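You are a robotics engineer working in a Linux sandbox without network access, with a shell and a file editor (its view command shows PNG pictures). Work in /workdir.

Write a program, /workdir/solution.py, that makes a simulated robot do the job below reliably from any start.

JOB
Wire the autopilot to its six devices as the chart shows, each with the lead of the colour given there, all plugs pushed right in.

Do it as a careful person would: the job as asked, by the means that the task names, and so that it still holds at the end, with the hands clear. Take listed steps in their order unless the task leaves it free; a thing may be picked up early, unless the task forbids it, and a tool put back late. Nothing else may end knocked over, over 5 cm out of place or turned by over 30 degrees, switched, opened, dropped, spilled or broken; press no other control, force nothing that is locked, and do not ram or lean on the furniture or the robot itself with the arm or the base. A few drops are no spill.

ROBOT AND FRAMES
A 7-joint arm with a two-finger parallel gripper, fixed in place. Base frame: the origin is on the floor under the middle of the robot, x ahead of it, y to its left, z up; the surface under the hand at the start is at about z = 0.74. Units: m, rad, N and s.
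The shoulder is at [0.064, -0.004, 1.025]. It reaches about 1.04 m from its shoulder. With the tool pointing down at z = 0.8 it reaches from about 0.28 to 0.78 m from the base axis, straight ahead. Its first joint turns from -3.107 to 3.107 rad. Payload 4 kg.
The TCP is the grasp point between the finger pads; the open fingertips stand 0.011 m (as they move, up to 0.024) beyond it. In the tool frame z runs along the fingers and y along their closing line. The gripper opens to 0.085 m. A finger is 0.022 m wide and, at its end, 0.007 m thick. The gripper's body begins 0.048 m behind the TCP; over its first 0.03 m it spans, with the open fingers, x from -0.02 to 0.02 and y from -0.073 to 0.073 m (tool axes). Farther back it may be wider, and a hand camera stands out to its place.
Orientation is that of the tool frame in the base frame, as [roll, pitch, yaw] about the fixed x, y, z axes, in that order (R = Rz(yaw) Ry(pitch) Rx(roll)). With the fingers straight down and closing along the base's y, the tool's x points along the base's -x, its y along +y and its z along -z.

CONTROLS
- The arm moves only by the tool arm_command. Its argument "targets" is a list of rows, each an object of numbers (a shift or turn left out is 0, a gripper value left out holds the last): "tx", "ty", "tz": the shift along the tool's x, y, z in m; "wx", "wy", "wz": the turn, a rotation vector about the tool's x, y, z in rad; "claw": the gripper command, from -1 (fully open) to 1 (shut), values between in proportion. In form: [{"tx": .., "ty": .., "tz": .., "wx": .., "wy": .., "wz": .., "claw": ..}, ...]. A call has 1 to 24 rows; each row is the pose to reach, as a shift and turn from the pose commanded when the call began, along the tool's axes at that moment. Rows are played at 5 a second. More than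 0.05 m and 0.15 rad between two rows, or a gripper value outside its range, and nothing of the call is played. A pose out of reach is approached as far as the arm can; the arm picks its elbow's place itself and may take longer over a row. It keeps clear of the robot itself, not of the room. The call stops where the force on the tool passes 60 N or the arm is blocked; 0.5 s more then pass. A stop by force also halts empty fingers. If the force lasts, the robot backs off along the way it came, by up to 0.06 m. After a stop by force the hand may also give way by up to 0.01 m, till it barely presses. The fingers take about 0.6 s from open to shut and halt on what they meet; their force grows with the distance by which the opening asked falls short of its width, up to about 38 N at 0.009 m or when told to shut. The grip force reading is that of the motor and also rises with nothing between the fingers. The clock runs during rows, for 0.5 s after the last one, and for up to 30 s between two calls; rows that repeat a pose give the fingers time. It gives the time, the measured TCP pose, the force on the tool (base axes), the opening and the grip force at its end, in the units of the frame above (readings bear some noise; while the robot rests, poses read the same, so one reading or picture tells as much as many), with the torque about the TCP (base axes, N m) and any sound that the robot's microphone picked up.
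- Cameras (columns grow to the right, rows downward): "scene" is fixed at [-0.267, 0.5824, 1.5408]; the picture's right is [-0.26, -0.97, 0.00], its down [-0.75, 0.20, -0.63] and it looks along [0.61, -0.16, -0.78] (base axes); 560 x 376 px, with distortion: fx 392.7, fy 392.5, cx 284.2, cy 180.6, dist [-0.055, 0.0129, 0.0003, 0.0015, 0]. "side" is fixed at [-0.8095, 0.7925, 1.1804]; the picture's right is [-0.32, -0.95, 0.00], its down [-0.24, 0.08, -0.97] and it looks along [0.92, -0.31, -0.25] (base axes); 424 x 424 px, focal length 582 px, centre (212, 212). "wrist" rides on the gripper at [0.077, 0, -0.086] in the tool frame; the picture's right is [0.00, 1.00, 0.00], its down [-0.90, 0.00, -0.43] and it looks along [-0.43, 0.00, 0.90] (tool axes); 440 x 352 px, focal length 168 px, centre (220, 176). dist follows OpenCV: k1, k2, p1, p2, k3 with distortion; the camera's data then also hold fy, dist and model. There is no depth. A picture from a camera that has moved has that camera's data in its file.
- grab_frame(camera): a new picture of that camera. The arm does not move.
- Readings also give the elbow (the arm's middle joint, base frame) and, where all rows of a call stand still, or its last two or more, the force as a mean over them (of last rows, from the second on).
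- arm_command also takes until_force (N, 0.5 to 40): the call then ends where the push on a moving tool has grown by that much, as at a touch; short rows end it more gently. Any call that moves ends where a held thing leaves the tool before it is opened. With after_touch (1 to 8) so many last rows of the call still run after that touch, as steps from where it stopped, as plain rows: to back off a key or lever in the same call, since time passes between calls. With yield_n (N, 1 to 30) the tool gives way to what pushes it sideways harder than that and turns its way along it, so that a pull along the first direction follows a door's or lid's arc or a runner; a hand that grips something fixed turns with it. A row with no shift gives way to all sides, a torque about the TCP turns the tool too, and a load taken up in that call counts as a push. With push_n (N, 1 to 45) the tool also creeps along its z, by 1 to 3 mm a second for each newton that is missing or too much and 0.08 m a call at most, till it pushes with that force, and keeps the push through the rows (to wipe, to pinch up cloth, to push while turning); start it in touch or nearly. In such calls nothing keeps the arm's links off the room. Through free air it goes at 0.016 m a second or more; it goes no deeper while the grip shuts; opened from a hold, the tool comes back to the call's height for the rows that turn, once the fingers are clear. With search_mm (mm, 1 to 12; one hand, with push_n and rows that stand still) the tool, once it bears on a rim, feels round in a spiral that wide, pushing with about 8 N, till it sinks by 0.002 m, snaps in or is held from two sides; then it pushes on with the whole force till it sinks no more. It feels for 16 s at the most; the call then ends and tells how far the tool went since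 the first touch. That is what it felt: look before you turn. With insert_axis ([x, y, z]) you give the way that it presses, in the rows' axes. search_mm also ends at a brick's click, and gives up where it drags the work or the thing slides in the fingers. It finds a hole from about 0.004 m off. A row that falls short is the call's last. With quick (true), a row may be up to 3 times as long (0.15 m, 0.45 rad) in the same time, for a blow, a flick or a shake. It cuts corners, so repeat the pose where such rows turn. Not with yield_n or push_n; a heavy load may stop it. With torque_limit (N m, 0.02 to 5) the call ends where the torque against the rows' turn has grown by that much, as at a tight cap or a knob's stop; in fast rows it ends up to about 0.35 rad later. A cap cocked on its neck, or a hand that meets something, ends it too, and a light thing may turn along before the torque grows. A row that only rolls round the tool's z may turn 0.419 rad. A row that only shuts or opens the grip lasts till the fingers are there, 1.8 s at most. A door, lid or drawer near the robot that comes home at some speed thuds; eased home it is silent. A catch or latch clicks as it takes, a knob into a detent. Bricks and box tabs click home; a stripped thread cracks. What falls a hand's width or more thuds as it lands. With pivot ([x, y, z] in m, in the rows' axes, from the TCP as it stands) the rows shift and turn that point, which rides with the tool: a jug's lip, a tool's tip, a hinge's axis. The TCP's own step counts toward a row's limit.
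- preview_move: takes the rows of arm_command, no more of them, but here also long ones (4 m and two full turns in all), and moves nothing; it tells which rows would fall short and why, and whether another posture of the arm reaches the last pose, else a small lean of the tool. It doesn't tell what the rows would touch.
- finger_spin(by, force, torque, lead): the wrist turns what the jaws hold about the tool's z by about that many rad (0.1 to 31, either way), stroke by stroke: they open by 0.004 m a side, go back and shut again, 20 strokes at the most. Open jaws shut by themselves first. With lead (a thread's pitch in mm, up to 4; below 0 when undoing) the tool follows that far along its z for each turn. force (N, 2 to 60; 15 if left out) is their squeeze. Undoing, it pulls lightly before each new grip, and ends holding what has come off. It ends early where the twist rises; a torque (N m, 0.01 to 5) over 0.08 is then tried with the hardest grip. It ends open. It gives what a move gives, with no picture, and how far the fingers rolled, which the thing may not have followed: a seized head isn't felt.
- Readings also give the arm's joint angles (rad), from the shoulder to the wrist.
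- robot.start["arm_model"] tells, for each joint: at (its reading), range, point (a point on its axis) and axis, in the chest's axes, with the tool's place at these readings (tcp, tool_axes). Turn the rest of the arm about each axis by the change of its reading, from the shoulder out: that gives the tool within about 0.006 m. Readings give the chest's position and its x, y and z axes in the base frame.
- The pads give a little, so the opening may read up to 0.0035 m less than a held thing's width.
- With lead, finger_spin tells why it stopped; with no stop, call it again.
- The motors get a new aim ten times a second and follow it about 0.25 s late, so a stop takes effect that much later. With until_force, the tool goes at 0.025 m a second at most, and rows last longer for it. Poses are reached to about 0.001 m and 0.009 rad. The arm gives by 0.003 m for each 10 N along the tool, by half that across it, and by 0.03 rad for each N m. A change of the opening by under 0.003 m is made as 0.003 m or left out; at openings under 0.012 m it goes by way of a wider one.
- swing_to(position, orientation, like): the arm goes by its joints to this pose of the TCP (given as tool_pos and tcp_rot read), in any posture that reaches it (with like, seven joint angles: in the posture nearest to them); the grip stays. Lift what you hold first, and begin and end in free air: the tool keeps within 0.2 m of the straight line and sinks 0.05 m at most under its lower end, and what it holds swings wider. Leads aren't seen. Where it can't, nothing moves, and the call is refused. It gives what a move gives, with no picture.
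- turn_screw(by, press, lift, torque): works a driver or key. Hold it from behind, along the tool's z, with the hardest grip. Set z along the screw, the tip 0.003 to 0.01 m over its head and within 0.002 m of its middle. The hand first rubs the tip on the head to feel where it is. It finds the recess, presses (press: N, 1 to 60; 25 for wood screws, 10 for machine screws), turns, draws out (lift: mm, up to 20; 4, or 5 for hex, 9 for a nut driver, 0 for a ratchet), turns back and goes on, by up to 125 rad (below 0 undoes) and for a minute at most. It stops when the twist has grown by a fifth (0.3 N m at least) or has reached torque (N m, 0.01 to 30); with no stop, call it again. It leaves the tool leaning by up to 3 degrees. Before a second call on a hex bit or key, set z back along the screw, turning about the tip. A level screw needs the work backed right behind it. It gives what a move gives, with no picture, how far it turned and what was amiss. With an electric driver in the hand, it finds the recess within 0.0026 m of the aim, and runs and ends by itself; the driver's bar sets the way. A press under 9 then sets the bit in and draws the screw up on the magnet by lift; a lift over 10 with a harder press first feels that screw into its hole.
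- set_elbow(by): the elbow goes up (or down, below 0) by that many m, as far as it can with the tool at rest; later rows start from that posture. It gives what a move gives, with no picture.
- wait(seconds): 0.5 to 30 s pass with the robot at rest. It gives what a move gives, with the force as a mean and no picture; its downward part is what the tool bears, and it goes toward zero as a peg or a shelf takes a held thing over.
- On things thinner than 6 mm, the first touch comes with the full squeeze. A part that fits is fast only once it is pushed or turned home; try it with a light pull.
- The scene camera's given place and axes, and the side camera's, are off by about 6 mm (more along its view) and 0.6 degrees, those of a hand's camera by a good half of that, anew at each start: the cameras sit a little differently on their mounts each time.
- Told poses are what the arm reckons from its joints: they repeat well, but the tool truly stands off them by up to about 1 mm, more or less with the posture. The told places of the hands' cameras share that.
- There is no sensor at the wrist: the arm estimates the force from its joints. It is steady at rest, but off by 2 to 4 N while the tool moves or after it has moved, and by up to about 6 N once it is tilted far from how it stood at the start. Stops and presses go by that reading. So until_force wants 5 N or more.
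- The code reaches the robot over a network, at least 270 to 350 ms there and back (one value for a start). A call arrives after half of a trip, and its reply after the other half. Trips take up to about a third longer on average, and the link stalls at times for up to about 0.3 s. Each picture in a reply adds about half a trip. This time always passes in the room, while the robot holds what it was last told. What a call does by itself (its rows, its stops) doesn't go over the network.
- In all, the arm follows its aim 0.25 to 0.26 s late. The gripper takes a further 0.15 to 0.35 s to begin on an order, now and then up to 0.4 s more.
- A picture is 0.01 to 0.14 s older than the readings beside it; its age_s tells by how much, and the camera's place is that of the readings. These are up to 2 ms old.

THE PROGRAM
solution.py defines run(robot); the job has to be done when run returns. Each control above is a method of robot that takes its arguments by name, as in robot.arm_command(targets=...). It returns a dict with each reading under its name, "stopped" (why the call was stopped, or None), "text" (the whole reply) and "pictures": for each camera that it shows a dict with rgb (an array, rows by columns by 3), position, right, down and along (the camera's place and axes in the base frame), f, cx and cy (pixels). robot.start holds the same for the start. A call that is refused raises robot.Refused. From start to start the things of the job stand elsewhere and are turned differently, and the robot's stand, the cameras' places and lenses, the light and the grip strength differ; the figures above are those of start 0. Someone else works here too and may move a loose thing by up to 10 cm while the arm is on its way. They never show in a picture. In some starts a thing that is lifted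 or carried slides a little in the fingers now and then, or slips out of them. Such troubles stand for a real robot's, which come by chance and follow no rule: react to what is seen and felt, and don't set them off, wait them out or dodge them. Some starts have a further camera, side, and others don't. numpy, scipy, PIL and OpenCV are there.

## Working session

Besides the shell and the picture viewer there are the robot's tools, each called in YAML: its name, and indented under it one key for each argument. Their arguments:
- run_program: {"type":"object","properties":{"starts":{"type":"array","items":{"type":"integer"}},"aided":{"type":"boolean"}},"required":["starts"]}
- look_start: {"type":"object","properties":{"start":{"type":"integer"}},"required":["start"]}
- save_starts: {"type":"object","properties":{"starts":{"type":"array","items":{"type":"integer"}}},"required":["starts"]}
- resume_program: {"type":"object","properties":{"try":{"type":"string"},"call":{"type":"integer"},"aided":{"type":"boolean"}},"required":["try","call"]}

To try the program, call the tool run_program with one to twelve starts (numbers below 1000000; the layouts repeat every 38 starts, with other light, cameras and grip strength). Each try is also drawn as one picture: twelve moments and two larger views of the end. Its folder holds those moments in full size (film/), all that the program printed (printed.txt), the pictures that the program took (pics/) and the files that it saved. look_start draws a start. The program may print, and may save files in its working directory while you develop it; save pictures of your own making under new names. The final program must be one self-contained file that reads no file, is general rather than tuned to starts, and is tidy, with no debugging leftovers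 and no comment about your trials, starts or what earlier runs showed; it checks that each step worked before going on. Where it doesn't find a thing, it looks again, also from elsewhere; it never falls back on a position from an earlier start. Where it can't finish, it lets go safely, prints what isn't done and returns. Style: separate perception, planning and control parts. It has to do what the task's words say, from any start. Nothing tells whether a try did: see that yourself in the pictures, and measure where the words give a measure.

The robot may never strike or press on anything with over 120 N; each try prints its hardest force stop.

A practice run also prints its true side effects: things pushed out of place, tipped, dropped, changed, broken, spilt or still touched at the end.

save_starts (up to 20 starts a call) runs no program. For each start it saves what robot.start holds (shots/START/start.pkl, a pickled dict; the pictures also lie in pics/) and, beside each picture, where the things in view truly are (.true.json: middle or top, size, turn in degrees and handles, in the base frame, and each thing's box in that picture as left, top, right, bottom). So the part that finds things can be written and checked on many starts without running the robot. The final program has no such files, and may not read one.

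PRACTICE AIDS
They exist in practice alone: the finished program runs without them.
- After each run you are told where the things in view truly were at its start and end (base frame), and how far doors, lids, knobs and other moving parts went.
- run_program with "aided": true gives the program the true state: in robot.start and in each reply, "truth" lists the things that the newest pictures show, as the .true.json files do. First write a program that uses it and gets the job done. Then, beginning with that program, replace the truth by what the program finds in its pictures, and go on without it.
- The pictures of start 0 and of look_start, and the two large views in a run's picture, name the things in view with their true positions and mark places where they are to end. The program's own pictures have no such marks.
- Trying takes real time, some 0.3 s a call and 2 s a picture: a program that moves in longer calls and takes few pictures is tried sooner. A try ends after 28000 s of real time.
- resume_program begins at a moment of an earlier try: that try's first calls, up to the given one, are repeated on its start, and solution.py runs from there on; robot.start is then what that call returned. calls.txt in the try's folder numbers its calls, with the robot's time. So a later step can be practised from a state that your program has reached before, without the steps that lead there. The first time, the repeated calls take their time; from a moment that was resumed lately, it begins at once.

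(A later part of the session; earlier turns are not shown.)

```bash
cd /workdir; cat src/m_arm.py src/k_plan.py
```

```text
# ---------------------------------------------------------------- control: the arm

class Arm:
    """Moves the hand between poses given in `frame` and keeps track of the pose last commanded."""

    # Wrist flipped and elbow out to the side: the last joint can then turn the hand either way.
    WORK_POSTURE = np.array([0.81, 0.51, 1.4, 1.34, 2.55, -1.51, 0.5])

    def __init__(self, robot):
        self.robot = robot
        self.frame = Pose(np.eye(3), np.zeros(3))
        self.camera_offset = Pose(np.eye(3), np.zeros(3))
        self.heard = ""
        self._bias = np.zeros(3)
        self._take(robot.start)
        self._aim = self._measured

    @property
    def pose(self):
        return self.frame.inverse() @ self._measured.shifted(self._bias)

    @property
    def aim(self):
        return self.frame.inverse() @ self._aim.shifted(self._bias)

    @property
    def shoulder(self):
        return self.frame.inverse() @ np.add(self.robot.start["chest position"],
                                             self.robot.start["arm_model"]["point"][1])

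    @property
    def force(self):
        return self.frame.R.T @ self.reply["wrist_force"]

    @property
    def gap(self):
        return self.reply["finger_gap"]

    @property
    def joints(self):
        return np.array(self.reply["joint angles"])

    def _take(self, reply):
        self.reply = reply
        self._measured = Pose(Rotation.from_euler("xyz", reply["tcp_rot"]).as_matrix(), np.array(reply["tool_pos"]))
        self._listen(reply)

    def _listen(self, reply):
        self.heard += "".join(line for line in reply["text"].splitlines() if line.startswith("heard"))
        if 'heard' in reply['text']: log('  ~', [l for l in reply['text'].splitlines() if 'heard' in l], 'wrist' in reply.get('pictures', {}))  # DBG

    def look(self):
        """A picture from the hand. Its camera's place also tells where the hand is among the things seen."""
        reply = self.robot.grab_frame(camera="wrist")
        self.last = reply  # DBG
        self._listen(reply)
        view = View(reply["pictures"]["wrist"])
        self._bias = (view.pose @ CAMERA_MOUNT.inverse()).p - self._measured.p
        view.pose = self.frame.inverse() @ view.pose @ self.camera_offset
        view.hidden = hand_mask(view.moved_to(CAMERA_MOUNT @ self.camera_offset), self.gap)
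        return view

    def _tool_at(self, joints):
        start = self.robot.start
        model = start["arm_model"]
        tool = Pose(np.array(model["tool_axes"]).T, np.array(model["tcp"]))
        for point, axis, turn in list(zip(model["point"], model["axis"], joints - model["at"]))[::-1]:
            R = Rotation.from_rotvec(np.array(axis) * turn).as_matrix()
            tool = Pose(R, point - R @ point) @ tool
        return Pose(np.array(start["chest axes"]).T, np.array(start["chest position"])) @ tool

    def _swing(self, joints):
        tool = self._tool_at(joints)
        try:
            self._take(self.robot.swing_to(position=tool.p.tolist(), like=joints.tolist(),
                                           orientation=Rotation.from_matrix(tool.R).as_euler("xyz").tolist()))
        except self.robot.Refused:
            return False
        log('swung', joints, self.joints)  # DBG
        self._aim = self._measured
        return True

    def take_work_posture(self):
        """Swings to the work posture high over the table, in parts where the whole way is refused."""
        self.move(self.aim.shifted(UP * max(0.0, 0.36 - self.aim.p[2])))
        toward = -self.frame.R @ self.shoulder
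        goal = self.WORK_POSTURE + np.eye(7)[0] * np.arctan2(toward[1], toward[0])
        for _ in range(10):
            if not any(self._swing(self.joints + share * (goal - self.joints)) for share in (1, 0.7, 0.58, 0.35, 0.2)):
                log('refused', self.joints)  # DBG
                self._take(self.robot.set_elbow(by=-0.04))
            if np.abs(goal - self.joints).max() < 0.6:
                return
        if self.joints[5] > 0:
            raise Unfinished("the arm cannot take its work posture")

    @property
    def in_work_posture(self):
        _, _, swivel, _, _, bend, _ = self.joints
        return 0.3 < swivel < 1.9 and bend < -0.3

    def _path(self, goals, step, turn):
        """Poses along the straight lines through the goals, no farther apart than a step and a turn."""
        path = [self.aim]
        for goal in goals:
            begin = path[-1]
            way = (begin.inverse() @ goal).vector()
            count = int(np.ceil(max(np.linalg.norm(way[:3]) / step, np.linalg.norm(way[3:]) / turn, 1e-6)))
            path += [begin @ Pose.from_vector(way * k / count) for k in range(1, count + 1)]
        return path[1:]

    def move(self, *goals, gap=None, step=0.04, settle=1, pressing=False, **options):
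        """Goes through the goals in straight lines. True if it arrived, as far as a `pressing` arm that gives can."""
        leeway = 0.04 if pressing else 0.004
        path = self._path(goals, step, 0.13) + [goals[-1]] * settle
        while path:
            part, path = (path, []) if len(path) <= 24 else (path[:20], path[20:])
            shifts = [(self.aim.inverse() @ pose).vector() for pose in part]
            rows = [dict(zip(("tx", "ty", "tz", "wx", "wy", "wz"), shift.tolist())) for shift in shifts]
            if gap is not None:
                rows[0]["claw"] = float(np.clip(1 - 2 * gap / 0.085, -1, 1))
            self._take(self.robot.arm_command(targets=rows, **options))
            self._aim = self._aim @ Pose.from_vector(shifts[-1])
            if not self.reply["stopped"] and not self._near_aim(leeway):
                log('  lag', (self._aim.inverse() @ self._measured).vector() * 1e3, self.joints)  # DBG
                self._take(self.robot.arm_command(targets=[{}] * 3))
            if self.reply["stopped"] or not self._near_aim(leeway):
                log('  stop', self.reply['stopped'], (self._aim.inverse() @ self._measured).vector() * 1e3, self.joints)  # DBG
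                self._aim = self._measured
                return False
        if not pressing:
            self._aim = self._aim @ Pose.from_vector(0.3 * (self._aim.inverse() @ self._measured).vector())
        return True

    def _near_aim(self, leeway):
        error = (self._aim.inverse() @ self._measured).vector()
        return np.linalg.norm(error[:3]) < leeway and np.linalg.norm(error[3:]) < 8 * leeway

    @property
    def strained(self):
        return np.linalg.norm(self.force) > PULL_LIMIT + 1

    def ease(self, *goals):
        """Goes through the goals slowly and bit by bit. False, with the hand a bit back, if anything holds it."""
        for pose in self._path(goals, 0.04, 0.5):
            before = self.aim
            if not self.move(pose, step=0.02, settle=0, until_force=PULL_LIMIT) or self.strained:
                log('  held back', self.pose.p * 1e3, self.force)  # DBG
                self.move(before, pressing=True)
                return False
        return True

    def set_gap(self, gap):
        self.move(self.aim, gap=gap, settle=2, pressing=True)


# ---------------------------------------------------------------- planning

# Costs of grasps: with a lead in the way, and with the rail in the way.
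HINDERED, IMPOSSIBLE = 6, 100
# A plug can be carried by its cord up to this far behind it; from farther back it is trailed.
SHORT_TAIL = 0.022


@dataclass
class Grasp:
    """Where the TCP goes, the opening on the way, how bad a choice it is, and the place along the cord if on that.

    Only a `firm` grasp is good for pushing the plug in.
    """
    pose: Pose
    gap: float
    cost: float = 0.0
    along: float = None
    firm: bool = False

    @property
    def tips(self):
        return self.pose @ [0, 0, NARROW_TIP_Z]

    @property
    def carries_plug(self):
        return self.along is None or self.along <= SHORT_TAIL


@dataclass
class Landing:
    """Where a hanging lead's free plug is to lie, the way (+1 or -1) along u that the hand goes on, and its goal."""
    p: np.ndarray
    way: int
    socket: Socket


@functools.cache
def hand_shell(gap):
    """Points on the outside of the fingers, the hand and its camera (tool frame)."""
    heights = np.arange(0, 0.141, 0.007)
    x, y = hand_girth(heights, gap)
    shell = [np.c_[a * x, b * y, tip_depth(gap) - heights] for a in (-1, 0, 1) for b in (-1, -0.5, 0, 0.5, 1)]
    return np.concatenate(shell + [grid([0.05, 0.1], [-0.03, 0, 0.03], [-0.11, -0.065])])


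def rail_clearance(points, seated=()):
    """How far the nearest of the points is from the boxes, their aerials and the plugs in them."""
    blocks = [[(-0.33, -0.002, 0), (0.33, 0.08, 0.012)], [(-0.308, 0, 0), (0.308, 0.08, 0.074)],
              [(-0.113, 0, 0), (0.113, 0.08, 0.084)], [(-0.31, 0.02, 0), (-0.19, 0.08, 0.122)],
              [(0.12, 0.02, 0), (0.25, 0.08, 0.122)]]
    blocks += [[(s.u - s.plug_width / 2, -0.03, SOCKET_Z - 0.007), (s.u + s.plug_width / 2, 0, SOCKET_Z + 0.007)]
               for s in seated]
    low, high = np.array(blocks).transpose(1, 0, 2)[:, :, None]
    return np.maximum(low - points, points - high).max(-1).min()


def lead_clearance(pose, gap, points, headroom=np.inf):
    """How far the fingers, come down to a pose and closing, stay from the leads' points.

    What passes between them higher than `headroom` above their tips does not count.
    """
    x, y, z = (pose.inverse() @ points).T
    x, y, height = np.abs(x), np.abs(y), tip_depth(gap) - z
    apart = np.max([x - FINGER_HALF, y - gap / 2 - FINGER_THICK, 1 * MM - 2 * (height + CORD_RADIUS),
                    np.minimum(gap / 2 - y, height - headroom)], 0)
    return np.sort(np.r_[apart, [0.01] * 3])[2]


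def brushes(pose, gap, points):
    """How many of the leads' points the hand would push aside on its way down to a pose."""
    x, y, z = (pose.inverse() @ points).T
    half_x, half_y = hand_girth(tip_depth(gap) - z, gap)
    return np.sum((np.abs(x) < half_x) & (np.abs(y) < half_y) & (z < tip_depth(gap)))


def in_reach(pose, shoulder):
    """Whether the elbow is still bent with the hand at this pose."""
    return np.linalg.norm(pose @ [0, 0, -0.309] - shoulder) < 0.695


def tilt_to_reach(position, heading, shoulder):
    """The least forward lean of the fingers that brings the TCP within reach of this place."""
    return next((tilt for tilt in np.arange(0.1, 0.7, 0.025) if in_reach(hand_pose(position, heading, tilt), shoulder)), 0.7)


def leant_to_reach(pose, shoulder):
    """The pose with the fingers leaning away from the robot as far as it takes to reach it."""
    axis = np.cross(pose.p - shoulder, UP)
    leans = Rotation.from_rotvec(np.arange(0, 0.7, 0.025)[:, None] * axis / np.linalg.norm(axis)).as_matrix()
    poses = [Pose(lean @ pose.R, pose.p) for lean in leans]
    return next((leant for leant in poses if in_reach(leant, shoulder)), poses[-1])


def kept_off(position, shoulder):
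    """The position, moved outward if it is too near the robot for the elbow."""
    outward = np.subtract(position, shoulder) * [1, 1, 0]
    return position + outward * max(0.255 / np.linalg.norm(outward) - 1, 0)


def fingers_at(spot, heading, tilt, floor):
    """The TCP pose with the fingertips about a spot and their lowest corner at the height `floor`."""
    pose = hand_pose([spot[0], spot[1], floor + FINGER_HALF * np.sin(abs(tilt))], heading, tilt)
    return pose.shifted(-pose.R[:, 2] * NARROW_TIP_Z)


def nearness(places, others, reach):
    """For each place, how many of the others are close to it."""
    return sum(ramp(np.linalg.norm((places - other)[..., :2], axis=-1), reach, reach / 3) for other in others)


def socket_grasp(plug, shoulder):
    """The firm grasp on a plug that sits in a socket."""
    pose = fingers_at(plug.pose @ [0, -4.5 * MM, 0], 0, tilt_to_reach(plug.p + UP * 0.02, 0, shoulder), SOCKET_Z - 5 * MM)
    return Grasp(pose, plug.width + 7 * MM, firm=True)


def long_leg(site, grasp):
    """A level frame at a grasp, facing away from the longer part of the lead, and how far down that part hangs."""
    if grasp.along is None:
        return site.plug.level_pose, HANGING_LENGTH
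    at, rest = site.cord[round(grasp.along / CORD_STEP)], CORD_LENGTH - 0.02 - grasp.along
    return at @ Pose.level(0, 0, 0, np.pi * (rest < grasp.along)), HANGING_LENGTH - 0.01 - min(grasp.along, rest)


class GraspPlanner:
    """Chooses how to take hold of a lead at a site, clear of the rail, of other leads and of grasps that failed.

    Unless the lead is known to lie `on_top`, a cord that crosses it near the grasp counts against that.
    """

    def __init__(self, site, seated, tried, on_top):
        self.site, self.plug, self.seated, self.tried, self.on_top = site, site.plug, seated, tried, on_top

    def _rated(self, grasp, headroom=np.inf):
        pose, gap, along = grasp.pose, grasp.gap, grasp.along
        points = self.site.obstacles(along or 0)
        leads, rail = lead_clearance(pose, gap, points, headroom), rail_clearance(pose @ hand_shell(gap), self.seated)
        stiff = (-np.inf if grasp.carries_plug else along - FINGER_HALF, 0 if along is None else along + FINGER_HALF)
        grasp.cost += 2 * ramp(leads, 2.5 * MM, 0) + 2 * ramp(rail, 6 * MM, 2 * MM) \
            + ramp(brushes(pose, gap, points), 0, 60) + 2 * nearness(grasp.tips, self.tried, 0.012) \
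            + (HINDERED - leads / MM) * (leads < 0.3 * MM) + IMPOSSIBLE * (rail < 2 * MM) \
            + (0 if self.on_top else HINDERED * self.site.burden(*stiff))
        return grasp

    def _on_body(self, shift, back, tilt, floor):
        underside = self.plug.pose @ [shift, -back, -PLUG_HEIGHT / 2]
        return fingers_at(underside, self.plug.heading, tilt, max(underside[2] + 1.5 * MM, floor))

    def firm(self, least_tilt):
        """The best way to take the plug by the rear of its body, with the pin standing out in front."""
        plug, grasps = self.plug, []
        unsure = 2.5 * (plug.p[2] > resting_height(plug.pitch) + 1 * MM) + IMPOSSIBLE * (plug.score == 0)
        for (room, shift), (back, floor), lean in itertools.product(
                [(5.5, 0), (4, 0), (2.5, 0), (3, 1.2), (3, -1.2)], [(4.5, 0), (7, 0), (9.5, 0), (4.5, 5)], (0, 0.1, 0.2)):
            tilt = max(least_tilt + plug.pitch, 0.03) + lean
            bias = unsure + 0.25 * (5.5 - room + abs(shift)) + 0.3 * (back - 4.5) + floor * (0.1 + 1.5 * tilt) + 7 * lean
            if lean == 0 or tilt < 0.31:
                pose = self._on_body(shift * MM, back * MM, tilt, floor * MM)
                grasps.append(self._rated(Grasp(pose, plug.width + 2 * room * MM, bias, firm=True)))
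        return min(grasps, key=lambda grasp: grasp.cost)

    def _loosely_on_body(self):
        for (room, shift), back, floor, tilt in itertools.product(
                [(3, 0), (5.5, 0), (5, 2.5), (5, -2.5), (10, 0), (10, 6), (10, -6), (18, 0)],
                (-16, -8, 0, 8, 14), (1.5, 5), (0.03, 0.25)):
            bias = 0.1 * (abs(room - 5.5) + abs(shift) + floor) + 0.004 * back ** 2 + 8 * tilt
            pose = self._on_body(shift * MM, back * MM, tilt, floor * MM)
            yield self._rated(Grasp(pose, self.plug.width + 2 * room * MM, bias), headroom=PLUG_HEIGHT - floor * MM)

    def _on_cord(self):
        for (k, frame), room, turn, tilt in itertools.product(
                enumerate(self.site.cord), (6, 4, 2.5), (0, -0.3, 0.3), (0.03, 0.25)):
            along, heading = k * CORD_STEP, frame.vector()[5] + turn
            if abs(heading) > 1.8:
                heading = wrapped(heading + np.pi)
            gap = 2 * (CORD_RADIUS + (room + 1) * MM + FINGER_HALF * abs(turn))
            bias = 0.9 + 12 * along + 0.8 * (along > SHORT_TAIL) + 0.2 * (6 - room) + 3 * abs(turn) + 8 * tilt \
                + 60 * max(frame.p[2] - 0.008, 0)
            pose = fingers_at(frame.p, heading, tilt, max(frame.p[2] - 6 * MM, 0.5 * MM))
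            yield self._rated(Grasp(pose, gap, bias, along))

    def loose(self):
        """The best way, if any, to take the plug or its cord that is good enough to move it elsewhere."""
        grasps = [*self._on_cord(), *(self._loosely_on_body() if self.plug.score else [])]
        return sorted(grasps, key=lambda grasp: grasp.cost)[:1]


def crowding(litter, spots):
    """How much of the litter is in the way of the fingers with a plug lying at each of the spots (u, v, heading)."""
    discs = placed(grid([0], [-0.028, -0.011, 0.003, 0.018], [0]), spots)
    clearance = litter.query(discs[..., :2])[0] - [0.004, 0.021, 0.021, 0.01]
    return (1.7 * ramp(clearance, 0.004, -0.016) + 0.5 * ramp(clearance, 0.025, 0)).sum(1)


def awkwardness(places, shoulder):
    """How near each of the places is to the rail, to the table's edges or to the robot."""
    u, v = places[:, :2].T
    return 8 * (ramp(v, -0.075, -0.04) + ramp(v, -0.21, -0.26) + ramp(np.abs(u), 0.29, 0.34)
                + ramp(np.hypot(u - shoulder[0], v - shoulder[1]), 0.3, 0.25))


def most_promising_first(plugs, table, shoulder, tried):
    """A lead's plugs in the order of how freely they seem to lie."""
    points, colours = table
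    spots = np.array([plug.spot[:3] for plug in plugs])
    cost = crowding(cKDTree(points[colours != plugs[0].colour, :2]), spots) + awkwardness(spots, shoulder) \
        + 2 * nearness(spots, tried, 0.02)
    return [plugs[k] for k in np.argsort(cost)]


def choose_landing(table, colour, sockets, shoulder, tried):
    """The best landing of a lead: its free plug clear of the other leads, and the cord about stretched."""
    points, colours = table
    spots = grid(np.arange(-0.3, 0.301, 0.01), np.arange(-0.24, -0.095, 0.01), [np.pi / 2, -np.pi / 2])
    u, v, way = spots[:, 0], spots[:, 1], np.sign(spots[:, 2])
    onward = (np.where(way > 0, sockets[1].u, sockets[0].u) - u) * way
    span = np.hypot(onward, v + BOOT_END)
    cost = crowding(cKDTree(points[colours != colour, :2]), spots) + awkwardness(spots, shoulder) \
        + 8 * ramp(span, 0.28, 0.36) + 4 * ramp(span, 0.25, 0.12) + 8 * ramp(onward, 0.15, -0.02) + ramp(v, -0.16, -0.1) \
        + 2 * ramp(np.hypot(u - shoulder[0], v - shoulder[1]), 0.5, 0.65) + nearness(spots, tried, 0.04)
    best = cost.argmin()
    log('  landing', spots[best] * [1e3, 1e3, 1], round(cost[best], 1))  # DBG
    return Landing(np.array([u[best], v[best], 0]), way[best], sockets[int(way[best] > 0)])


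def laying_path(landing, length):
    """Places for the hand: with the lead hanging over its landing, as its plug meets the table, and on till that lies."""
    steps = [(0, 1 + 0.044 / length), (0, 0.97), (0.2, 0.9), (0.37, 0.78), (0.52, 0.57)]
    return [landing.p + [landing.way * (HANGING_LAG + along * length), 0, up * length] for along, up in steps]


class PlacePlanner:
    """Chooses where a plug can lie clear of the leads on the table, within its cord's reach of its other end."""

    def __init__(self, plug, litter, other_end, shoulder, tried):
        self.plug, self.litter = plug, cKDTree(litter[:, :2])
        self.other_end, self.shoulder, self.tried = other_end, shoulder, tried

    def _place_cost(self, places, tether):
        slack = tether - np.linalg.norm(places[:, :2] - self.other_end[:2], axis=1)
        return awkwardness(places, self.shoulder) + 8 * ramp(slack, 0, -0.06)

    def _spot_cost(self, spots):
        return crowding(self.litter, spots) + self._place_cost(spots, CORD_LENGTH - 0.07) \
            + 2 * nearness(spots, [self.plug.p, *self.tried], 0.04)

    def spot(self, near):
        """A level frame to lay the plug down in, not far from a place."""
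        headings = np.clip(self.plug.heading, -1.2, 1.2) * np.array([1, 0.5, 0])
        spots = grid(near[0] + np.arange(-0.15, 0.151, 0.01), np.arange(-0.25, -0.05, 0.01), headings)
        cost = self._spot_cost(spots) + 12 * np.linalg.norm(spots[:, :2] - near[:2], axis=1) \
            + 0.3 * np.abs(spots[:, 2]) + 0.4 * np.abs(spots[:, 2] - self.plug.heading)
        u, v, heading = spots[cost.argmin()]
        return Pose.level(u, v, PLUG_HEIGHT / 2, heading)

    def pull(self, grasp):
        """The level shift of a grasp on the cord that trails the plug to a free place."""
        shifts = grid(*[np.arange(-0.15, 0.151, 0.01)] * 2, [0])
        ends, tail = grasp.tips + shifts, grasp.along + BOOT_END
        du, dv, _ = (self.plug.p - ends).T
        span = np.hypot(du, dv) + 1e-6
        spots = np.c_[ends[:, :2] + np.c_[du, dv] * np.minimum(tail / span, 1)[:, None], np.arctan2(-du, dv)]
        cost = 0.5 * self._spot_cost(spots) + self._place_cost(ends, CORD_LENGTH - 0.04 - grasp.along) \
            + 8 * ramp(span - tail, 0.04, 0) + 12 * np.linalg.norm(shifts, axis=1) + 0.5 * np.abs(spots[:, 2])
        return shifts[cost.argmin()]


def final_loop(sockets):
    """Points (u, v) along the loop that a lead makes once it joins its two sockets."""
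    left, right = (socket.u for socket in sockets)
    depth = np.sqrt(max(CORD_LENGTH ** 2 - (1.15 * (right - left)) ** 2, 0)) / 2
    return np.c_[np.linspace(left, right, 60), -0.03 - depth * (1 - np.linspace(-1, 1, 60) ** 2)]


def next_lead(wiring, loose, trouble):
    """The lead to begin with, so that finished loops come to lie on few of the plugs still loose."""
    def covers(first, later):
        loop = final_loop(wiring[first])
        return sum(ramp(np.linalg.norm(loop - plug.p[:2], axis=1).min(), 0.035, 0.012) for plug in loose[later])

    cost = {pair: covers(*pair) for pair in itertools.permutations(loose, 2)}
    return min(itertools.permutations(loose),
               key=lambda order: trouble[order[0]] + sum(cost[pair] for pair in itertools.combinations(order, 2)))[0]
```

```bash
cd /workdir; cat src/p_job.py
```

```text
# ---------------------------------------------------------------- control: looking about

class Scout:
    """Carries the hand's camera about and reports what it shows."""

    def __init__(self, arm, seated):
        self.arm, self.seated = arm, seated

    def travel(self, goal, gap=None):
        """Takes the empty hand to a pose, over the top of the boxes where they are in the way."""
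        arm = self.arm
        begin, shell = arm.aim, hand_shell(max(arm.gap, gap or 0))
        way = (begin.inverse() @ goal).vector()
        direct = all(rail_clearance(begin @ Pose.from_vector(way * k) @ shell, self.seated) > 0.008
                     for k in np.linspace(0.05, 0.95, 19))
        over = [] if direct else [pose.shifted(UP * max(0, 0.16 - pose.p[2])) for pose in (begin, goal)]
        return arm.move(*over, goal, gap=gap)

    def look_from(self, position, heading=0.0, tilt=0.1):
        position = kept_off(position, self.arm.shoulder)
        tilt = max(tilt, tilt_to_reach(position, heading, self.arm.shoulder))
        pose = hand_pose(position, heading, tilt)
        while rail_clearance(pose @ hand_shell(FULL_GAP), self.seated) < 0.018:
            pose = pose.shifted(UP * 0.01)
        self.travel(pose, FULL_GAP)
        return self.arm.look()

    def look_along(self, positions):
        """Views from a row of positions, beginning at its nearer end."""
        order = 1 if self.arm.aim.p[0] < np.mean(positions, 0)[0] else -1
        return [self.look_from(position) for position in positions[::order]]

    def find_rail(self):
        """Makes the rail's frame, as yet to a centimetre or two, the arm's; looks round if the start does not show it."""
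        arm = self.arm
        views = [View(picture) for picture in arm.robot.start["pictures"].values()]
        home = arm.aim
        for turn in (0, -0.35, 0.35, -0.7, None):
            rail = find_rail_roughly(views)
            if rail is not None:
                arm.frame = rail
                return
            if turn is not None:
                arm.move((Pose.level(0, 0, 0, turn) @ home).shifted(UP * 0.1))
                views = [arm.look(), View(arm.robot.grab_frame(camera="scene")["pictures"]["scene"])]
        raise Unfinished("the rail with the autopilot is nowhere to be seen")

    def measure_rail(self):
        """Makes the rail's frame exact by the ports' labels, and finds how the hand's camera sits on its mount."""
        arm = self.arm
        for du, dv in ((0, 0), (0.03, -0.015), (-0.03, 0.015), (0, -0.03)):
            arm.camera_offset = Pose.level(0, 0, 0, 0)
            table_views = [self.look_from([u + du, -0.2 + dv, 0.2]) for u in (-0.03, 0.03)]
            row = find_label_row(self.look_from([du, -0.08 + dv, 0.21], 0, 0.35))
            if row is None:
                continue
            arm.frame = arm.frame @ row
            views = [arm.look()] + [self.look_from(*place) for place in (
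                ([0.02, -0.04, 0.15], 0.55, 0.3), ([-0.02, -0.04, 0.15], -0.55, 0.3), ([0, -0.045, 0.085], 0, 0.2))]
            rail, arm.camera_offset, misfit = calibrate(views, table_views)
            log('rail', (arm.frame @ rail).vector() * 1e3, 'cam', arm.camera_offset.vector() * 1e3, misfit)  # DBG
            if misfit < 0.5:
                arm.frame = arm.frame @ rail
                dump('cal', (arm.frame, arm.camera_offset))  # DBG
                return
        raise Unfinished("the autopilot's ports cannot be made out")

    def read_chart(self):
        """Finds the chart's drawing from afar, and reads it from close by."""
        for u, distance in ((0, 0.056), (0.07, 0.05), (-0.07, 0.075), (0.03, 0.1)):
            spot = find_drawing(self.look_from([u, 0.12 - distance, 0.41], 0, 0.5))
            if spot is not None:
                chart = Pose.level(spot[0], spot[1], DRAWING_Z, spot[2])
                view = self.look_from(chart @ [u / 4, -distance, 0.076], spot[2], 0.5)
                dump('chart', view)  # DBG
                log('chart', self.arm.joints)  # DBG
                wiring = read_wiring(view)
                self.arm.move(self.arm.aim.shifted(-0.14 * ahead(spot[2])))
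                if wiring is not None:
                    return wiring
        raise Unfinished("the chart cannot be read")

    def survey(self, back=0.0):
        """Views that cover the table before the rail, or as much farther back."""
        if not self.arm.in_work_posture:
            log('posture', self.arm.joints)  # DBG
            self.arm.take_work_posture()
        views = self.look_along([[u, v - back, 0.19] for u, v in ((-0.22, -0.095), (0, -0.12), (0.22, -0.095))])
        dump('survey', views)  # DBG
        return views

    def _map_round(self, place):
        views = self.look_along([[place[0] + du, place[1] + dv, 0.1] for du, dv in ((-0.1, 0.04), (0, -0.035), (0.1, 0.04))])
        return views, lead_points(views, place, SITE_REACH, list(self.seated.values()))

    def inspect(self, plug):
        """Looks at a plug from three sides. One that cannot be made out keeps its place, with no score."""
        u, v, _ = plug.p - 0.015 * ahead(plug.heading)
        views, points = self._map_round([u, v])
        near = find_plugs(views, plug.colour, plug.width, (u - 0.06, v - 0.06, u + 0.06, min(v + 0.06, TABLE_AREA[3])))
        near = [other for other in near
                if np.linalg.norm(other.p - plug.p) < (0.015 if plug.score else 0.04) and other.score > 0.4]
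        plug = measure_plug(views, near[0]) if near else replace(plug, score=0.0)
        dump('inspect', (views, plug, self.arm.last.get('truth')))  # DBG
        log('inspect', plug.p * 1e3, 'h', round(plug.heading, 2), 'p', round(plug.pitch, 2), 'sc', round(plug.score, 2), true_plug(self.arm, plug))  # DBG
        return Site(plug, *points)

    def follow_cord(self, site):
        """The site with a further stretch of the plug's cord in it."""
        place = site.cord[-1] @ [0, -0.03, 0]
        views, (points, colours) = self._map_round(place)
        dump('follow', (views, place))  # DBG
        keep = cKDTree(points).query(site.points)[0] > 6 * MM
        return Site(site.plug, np.r_[site.points[keep], points], np.r_[site.colours[keep], colours])

    def look_into(self, sockets):
        """What the sockets, each with the colour that belongs there, show from close above."""
        places = {min((-0.215, -0.05, 0.05, 0.215), key=lambda u: abs(u - socket.u)) for socket in sockets}
        views = self.look_along([[u, 0.045, 0.15] for u in sorted(places)])
        dump('final', (views, self.arm.last.get('truth')))  # DBG
        return {socket: plug_in_socket(views, socket, colour) for socket, colour in sockets.items()}


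# ---------------------------------------------------------------- control: handling a lead

class Handler:
    """The hand's single steps with a lead. `held` is always the plug's frame in the tool frame."""

    def __init__(self, arm, scout):
        self.arm, self.scout = arm, scout

    def _still_there(self, plug):
        view = self.arm.look()
        again = fit_plug([view], plug.colour, plug.width, plug.spot)
        log('  again', plug.pose.inverse() @ again.p * 1e3, round(again.heading - plug.heading, 2), round(again.score, 2))  # DBG
        dump('again', (view, plug))  # DBG
        return again.score == 0 or (np.linalg.norm(again.p - plug.p) < 5 * MM and again.score > 0.4 * plug.score)

    def _reach_round(self, grasp, plug):
        """Brings the open fingers down round a plug or its cord. False if it has gone or something is in the way."""
        arm = self.arm
        above = grasp.pose.shifted(-0.055 * grasp.pose.R[:, 2])
        if not self.scout.travel(above.shifted(UP * 0.03), grasp.gap) or not arm.move(above):
            log('cannot reach', arm.joints)  # DBG
            return False
        if grasp.along is None and plug.score and not self._still_there(plug):
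            return False
        if not arm.move(grasp.pose, until_force=9) and arm.pose.p[2] - grasp.pose.p[2] > 1.5 * MM:
            log('  touched', (arm.pose.p - grasp.pose.p) * 1e3)  # DBG
            arm.move(above)
            return False
        return True

    def _holds(self, width):
        return abs(self.arm.gap - width + 0.3 * MM) < 1.5 * MM

    def grip(self, grasp, plug):
        """Takes hold of a plug or its cord; gives `held`, or None if it is not in hand as the grasp means it to be."""
        arm = self.arm
        if not self._reach_round(grasp, plug):
            return None
        arm.set_gap(0.0)
        log('  gap', arm.gap)  # DBG
        if not (self._holds(plug.width) if grasp.firm else arm.gap > 1.4 * MM):
            self.let_go(max(grasp.gap, arm.gap + 4 * MM))
            return None
        return Pose(grasp.pose.R.T @ plug.pose.R, (arm.pose.inverse() @ plug.p) * [1, not grasp.firm, 1])

    def let_go(self, gap=None):
        arm = self.arm
        arm.set_gap(gap or max(arm.gap + 0.01, 0.018))
        arm.ease(arm.aim.shifted(-0.06 * arm.aim.R[:, 2]))

    def lift(self, height):
        """Lifts the gripped plug and takes it clear of the rail, so that the hand can turn."""
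        up = self.arm.aim.shifted(-self.arm.aim.R[:, 2] * height)
        return self.arm.ease(up, up.shifted([0, min(0, -0.09 - up.p[1]) * ramp(abs(up.R[1, 1]), 0.05, 0.3), 0]))

    def relay(self, leg, length, landing):
        """Lifts the gripped lead out from under all others and lays its long leg down on top of them.

        `leg` is that leg's frame at the grasp. False, with the lead put back, if something holds it.
        """
        arm, start = self.arm, self.arm.aim
        laying = [Pose.level(*place, -landing.way * np.pi / 2) @ leg.inverse() @ start
                  for place in laying_path(landing, length)]
        top = hand_pose([start.p[0], min(start.p[1], -0.15), HANGING_LENGTH + 0.06], 0, 0.1)
        rise, top, over, *laying = (leant_to_reach(pose, arm.shoulder) for pose in (start.shifted(UP * 0.16), top, *laying))
        if arm.ease(start.shifted(-0.03 * start.R[:, 2]), rise, top, over):
            log('  over', arm.joints)  # DBG
            if arm.move(over, settle=8) and arm.move(*laying, step=0.02):
                return True
        back = start.shifted(UP * 0.008)
        arm.ease(*([top, rise] if arm.aim.p[2] > rise.p[2] else []), back)
        log('  put back')  # DBG
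        self.let_go()
        return False

    def set_down(self, landing, length):
        """Lays the rest of a lead down after its long leg, and lets go."""
        arm = self.arm
        u = np.clip(landing.p[0] + landing.way * 0.8 * length, -0.26, 0.26)
        arm.move(leant_to_reach(Pose(arm.aim.R, np.array([u, landing.p[1], 0.04])), arm.shoulder), until_force=7)
        self.let_go()

    def lay_down(self, held, spot):
        """Lays the held plug down in a level frame, drawing it backward at the last so that it lies straight."""
        arm = self.arm
        down = (spot @ held.inverse()).shifted(UP * 2 * MM + 0.012 * spot.R[:, 1])
        if not arm.ease(down.shifted(UP * np.clip(arm.aim.p[2] - down.p[2], 0.03, 0.06))):
            down = arm.aim.shifted(UP * min(0, down.p[2] - arm.aim.p[2]))
        if rail_clearance(down @ hand_shell(0.03), self.scout.seated) > 2 * MM:
            arm.move(down, until_force=7)
            arm.ease(arm.aim.shifted(UP * 0.5 * MM - 0.012 * spot.R[:, 1]))
        self.let_go()

    def trail(self, shift):
        """Draws the gripped cord along just above the table, and lets go."""
        arm, lift = self.arm, UP * 0.012
        log('  pull', shift * 1e3)  # DBG
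        arm.ease(arm.aim.shifted(lift), arm.aim.shifted(lift + shift))
        self.let_go()

    def _lined_up(self, held, u, depth, up=0.0):
        """The hand's pose with the held plug's pin so deep in a socket at u."""
        return Pose.level(u, depth - PIN_LENGTH - PLUG_LENGTH / 2, SOCKET_Z + up, 0) @ held.inverse()

    def carry(self, held, socket):
        """Brings the lifted plug before its socket. True if it came there freely and is still in hand."""
        before = self._lined_up(held, socket.u, -0.008)
        ok = self.arm.ease(before.shifted([0, -0.03, 0.03]), before.shifted(UP * 0.015), before)
        log('  carried', ok, self.arm.force, self.arm.gap)  # DBG
        return ok and self._holds(socket.plug_width)

    def _push(self, held, u, up):
        """Aims the held plug ever deeper, the arm acting as a spring, while it goes in. True if it snapped home."""
        arm = self.arm
        arm.heard = ""
        for aim, least in ((6, -9), (11, 0.8), (23, 2.5), (31, 2.5), (36, 2.5)):
            arm.move(self._lined_up(held, u, aim * MM, up), pressing=True, step=0.004)
            depth = (arm.pose @ held @ [0, PLUG_LENGTH / 2 + PIN_LENGTH, 0])[1]
            log('   push', aim, (arm.pose @ held @ [0, PLUG_LENGTH / 2 + PIN_LENGTH, 0] - [u, 0, SOCKET_Z]) * 1e3, 'F', arm.force, arm.heard)  # DBG
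            if "snap" in arm.heard or arm.reply["stopped"] or depth < least * MM:
                break
        return "snap" in arm.heard

    def _leave_in(self, width):
        self.arm.move(self.arm.pose.shifted([0, 1 * MM, 0]), pressing=True)
        self.let_go(width + 7 * MM)

    def insert(self, held, socket):
        """Pushes the held plug home, trying round its socket's middle, and lets go. False, with it drawn out, if in vain."""
        arm = self.arm
        dump('before', (arm.look(), held, arm.pose, socket, arm.last.get('truth')))  # DBG
        log('  before', true_plug(arm, Plug('', (arm.pose @ held).p, 0, 0, 0)), (arm.pose @ held @ [0, PLUG_LENGTH / 2 + PIN_LENGTH, 0] - [socket.u, 0, SOCKET_Z]) * 1e3)  # DBG
        for aside, up in np.array([(0, 0), (0, 2), (0, -2), (0, 4), (1.8, 0), (-1.8, 0)]) * MM:
            arm.move(self._lined_up(held, socket.u + aside, -0.008, up))
            if self._push(held, socket.u + aside, up):
                self._leave_in(socket.plug_width)
                log('  relaxed')  # DBG
                return True
            arm.move(self._lined_up(held, socket.u + aside, -0.016, up), pressing=True, step=0.008)
            if arm.strained or not self._holds(socket.plug_width):
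                break
        arm.ease(arm.aim.shifted([0, -0.03, 0.02]))
        return False

    def press_home(self, plug):
        """Feels for a plug in its socket and pushes it right in. Whether one is there; None if it is out of reach."""
        arm, grasp = self.arm, socket_grasp(plug, self.arm.shoulder)
        if not self._reach_round(grasp, plug):
            return None
        arm.set_gap(0.0)
        there = self._holds(plug.width)
        log('  press', there, arm.gap)  # DBG
        if there:
            arm.move(arm.aim.shifted([0, 0.018 - PLUG_LENGTH / 2 - plug.p[1], 0]), pressing=True, step=0.004)
        self._leave_in(plug.width)
        return there

    def unplug(self, plug):
        """Draws a plug out of its socket; gives `held`, or None if it stays in."""
        arm = self.arm
        held = self.grip(socket_grasp(plug, arm.shoulder), plug)
        if held is None:
            return None
        arm.move(arm.aim.shifted([0, -0.03, 0]), pressing=True, step=0.006)
        log('  unplug', arm.force, arm.gap)  # DBG
        if arm.strained or not self._holds(plug.width):
            self._leave_in(plug.width)
            return None
        return held


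# ---------------------------------------------------------------- control: the job

class Wirer:
    """Finds the rail, reads the chart and wires one lead after another.

    Each lead is first lifted clear and laid on top of the others, so that it cannot catch in them.
    """

    def __init__(self, robot):
        self.arm = Arm(robot)
        self.wiring, self.seated, self.loose = {}, {}, {}
        self.table = self.on_top = None
        self.scout = Scout(self.arm, self.seated)
        self.handler = Handler(self.arm, self.scout)
        self.tried = {colour: [] for colour in COLOURS}
        self.landed, self.pressed = [], set()

    @property
    def colour_of(self):
        return {socket: colour for colour, sockets in self.wiring.items() for socket in sockets}

    def open_sockets(self, colour):
        return [socket for socket in self.wiring[colour] if socket not in self.seated]

    def tied_at(self, colour):
        """Where a lead's cord leaves its socket, or the middle of the table if it is in none."""
        ends = [[socket.u, -PLUG_LENGTH, 0] for socket in self.wiring[colour] if socket in self.seated]
        return np.array(ends[0] if ends else [0, -0.15, 0])

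    def feel_socket(self, socket, seen):
        """Settles by touch whether a socket holds its plug, which is then pushed right in."""
        plug = seen if seen.score > SEEN_IN_SOCKET else seated_plug(socket, seen.colour)
        there = self.handler.press_home(plug)
        log('! felt', socket.name, round(seen.score, 2), there)  # DBG
        if there:
            self.seated[socket] = plug.colour
            self.pressed.add(socket)
        elif there is not None:
            self.seated.pop(socket, None)

    def check_sockets(self, views):
        """Looks more closely at any socket that the views show otherwise than it was left."""
        scores = {socket: plug_in_socket(views, socket, colour).score for socket, colour in self.colour_of.items()}
        log('  sockets', [round(scores[s], 2) for s in scores if s in self.seated], [round(scores[s], 2) for s in scores if s not in self.seated])  # DBG
        for socket, score in scores.items():
            if score < 0.38 if socket in self.seated else score > 0.55:
                seen = self.scout.look_into({socket: self.colour_of[socket]})[socket]
                log('! doubt', socket.name, round(score, 2), round(seen.score, 2))  # DBG
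                if (seen.score > SEEN_IN_SOCKET) != (socket in self.seated):
                    self.feel_socket(socket, seen)

    def take_stock(self):
        """Checks the plugs put in so far and finds the loose ones, looking farther back for any that is missed."""
        views = self.scout.survey()
        self.check_sockets(views)
        self.loose = self.loose_plugs(views)
        if not all(self.loose.values()):
            views += self.scout.survey(back=0.08)
            self.loose = self.loose_plugs(views)
        self.table = points, colours = table_points(views)
        for colour, plugs in self.loose.items():
            width = self.wiring[colour][0].plug_width
            self.loose[colour] = plugs or guess_plugs(points[colours == colour], colour, width, self.tied_at(colour))
            log('  ', colour, [(p.p[:2] * 1e3, round(p.heading, 2), round(p.score, 2)) for p in self.loose[colour]])  # DBG

    def loose_plugs(self, views):
        loose = {}
        for colour, sockets in self.wiring.items():
            if self.open_sockets(colour):
                plugs = find_plugs(views, colour, sockets[0].plug_width, TABLE_AREA)
                plugs = [plug for plug in plugs if plug.score > 0.4 + 0.05 * nearness(plug.p, self.tried[colour], 0.03)]
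                loose[colour] = plugs[:len(self.open_sockets(colour))]
        return loose

    def choose(self):
        """The lead to work on: one that is begun is finished first."""
        begun = [colour for colour in self.loose if len(self.open_sockets(colour)) == 1]
        if begun:
            return self.on_top if self.on_top in begun else begun[0]
        loose = {colour: plugs for colour, plugs in self.loose.items() if plugs}
        if not loose:
            raise Unfinished("no more leads can be found")
        return next_lead(self.wiring, loose, {colour: len(self.tried[colour]) // 4 for colour in loose})

    def plan_grasp(self, colour, socket):
        """Looks at a lead's loose plugs, and along its cord where need be; gives a site and the grasp to use there."""
        tried, options = self.tried[colour], []

        def planner(site):
            return GraspPlanner(site, self.seated, tried, colour == self.on_top)

        def best():
            return min(options, key=lambda option: option[1].cost + (not option[1].firm) * (2 + 0.5 * len(tried)))

        least_tilt = tilt_to_reach([socket.u, -0.02, 0.055], 0, self.arm.shoulder)
        for plug in most_promising_first(self.loose[colour], self.table, self.arm.shoulder, tried):
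            site = self.scout.inspect(plug)
            options.append((site, planner(site).firm(least_tilt)))
            log('grasp', round(options[-1][1].cost, 1), 'burden', site.burden(-1, 0))  # DBG
            if options[-1][1].cost < 3:
                return options[-1]
            options += [(site, grasp) for grasp in planner(site).loose()]
        for _ in range(2):
            if site.cord and best()[1].cost > HINDERED:
                site = self.scout.follow_cord(site)
                options += [(site, grasp) for grasp in planner(site).loose()]
        return best()

    def take_hold(self, colour, socket):
        """Grips a lead as well as it lets itself be gripped: the site, the grasp, and `held` or None."""
        site, grasp = self.plan_grasp(colour, socket)
        self.tried[colour].append(grasp.tips)
        log('take', 'firm' if grasp.firm else f'body{(site.plug.pose.inverse() @ grasp.tips)[1] * -1e3:.0f}' if grasp.along is None else f'cord{grasp.along * 1e3:.0f}', round(grasp.cost, 1))  # DBG
        return site, grasp, self.handler.grip(grasp, site.plug) if grasp.cost < IMPOSSIBLE else None

    def places(self, plug, other_end):
        points, colours = self.table
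        litter = points[(colours != plug.colour) | (np.linalg.norm(points - plug.p, axis=1) > 0.09)]
        return PlacePlanner(plug, litter, other_end, self.arm.shoulder, self.tried[plug.colour])

    def landing(self, colour):
        return choose_landing(self.table, colour, self.wiring[colour], self.arm.shoulder, self.landed)

    def relay(self, colour, leg, length, landing):
        if not self.handler.relay(leg, length, landing):
            return False
        self.landed = [landing.p, *self.landed * (colour == self.on_top)]
        self.on_top = colour
        return True

    def plug_in(self, plug, held, socket, other_end):
        """Puts the lifted plug into its socket, or else down at a free place."""
        handler = self.handler
        if handler.carry(held, socket) and handler.insert(held, socket):
            self.seated[socket] = plug.colour
            self.pressed.discard(socket)
            self.tried[plug.colour].clear()
        else:
            handler.lay_down(held, self.places(plug, other_end).spot((self.arm.aim @ held).p + [0, -0.03, 0]))

    def begin_lead(self, colour):
        """Lays a loose lead on top of the others, and puts in the plug that it is held by if the grip is firm."""
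        landing = self.landing(colour)
        site, grasp, held = self.take_hold(colour, landing.socket)
        if held is None:
            return
        leg, length = long_leg(site, grasp)
        if not self.relay(colour, leg, length, landing):
            return
        if grasp.firm:
            self.plug_in(site.plug, held, landing.socket, landing.p)
        else:
            self.handler.set_down(landing, length)

    def finish_lead(self, colour):
        """Puts a lead's second plug in, or at least moves it to where it can be gripped firmly."""
        handler, (socket,) = self.handler, self.open_sockets(colour)
        site, grasp, held = self.take_hold(colour, socket)
        if held is None:
            return
        plug, places = site.plug, self.places(site.plug, self.tied_at(colour))
        if not grasp.carries_plug:
            handler.trail(places.pull(grasp))
        elif handler.lift(0.06) and grasp.firm:
            self.plug_in(plug, held, socket, self.tied_at(colour))
        else:
            log('  to', places.spot(plug.p).vector()[[0, 1, 5]] * 1e3)  # DBG
            handler.lay_down(held @ plug.pose.inverse() @ plug.level_pose, places.spot(plug.p))

    def redo_lead(self, colour):
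        """Draws out the one plug that is in, and begins the lead anew from there."""
        socket, = (socket for socket in self.wiring[colour] if socket in self.seated)
        plug, landing = seated_plug(socket, colour), self.landing(colour)
        self.tried[colour].append(plug.p)
        held = self.handler.unplug(plug)
        if held is None:
            return
        del self.seated[socket]
        if self.relay(colour, self.arm.aim @ held, HANGING_LENGTH, landing):
            self.plug_in(plug, held, landing.socket, landing.p)

    def all_home(self):
        """Looks closely at all the plugs and presses on any that is doubtful. True if none is."""
        plugs = self.scout.look_into(self.seated)
        log('final', {s.name[-3:]: (round(p.p[1] * 1e3 + 12.5, 1), round(p.score, 2)) for s, p in plugs.items()})  # DBG
        doubtful = [socket for socket in standing_out(plugs) if socket not in self.pressed]
        for socket in doubtful:
            self.pressed.add(socket)
            self.feel_socket(socket, plugs[socket])
        return not doubtful

    def work(self):
        self.scout.find_rail()
        self.arm.take_work_posture()
        self.wiring = self.scout.read_chart()
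        log('wiring', {c: [s.name for s in ss] for c, ss in self.wiring.items()})  # DBG
        self.arm.take_work_posture()
        self.scout.measure_rail()
        for attempt in range(MOST_ATTEMPTS):
            self.take_stock()
            if not self.loose:
                if self.all_home():
                    print('attempts', attempt)  # DBG
                    return
                continue
            colour = self.choose()
            log(f'== {self.arm.reply["t"]:.0f}s', colour, len(self.open_sockets(colour)), len(self.tried[colour]))  # DBG
            if len(self.open_sockets(colour)) == 2:
                self.begin_lead(colour)
            elif self.loose[colour] and len(self.tried[colour]) % 5 < 4:
                self.finish_lead(colour)
            else:
                self.redo_lead(colour)
            if attempt - len(self.seated) > 18: break  # DBG
        raise Unfinished("too many attempts failed")

    def withdraw(self):
        """Opens the fingers and lifts the hand clear."""
        arm = self.arm
        if arm.gap < FULL_GAP - 0.01:
            self.handler.let_go()
        arm.move(arm.aim.shifted(UP * 0.08))


def run(robot):
    wirer = Wirer(robot)
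    try:
        wirer.work()
    except (Unfinished, robot.Refused) as trouble:
        missing = [socket.name for socket in DEVICES + PORTS if socket not in wirer.seated]
        print(f"Not done: {trouble}. Still without a plug: {', '.join(missing) or 'none'}.")
    wirer.withdraw()
```

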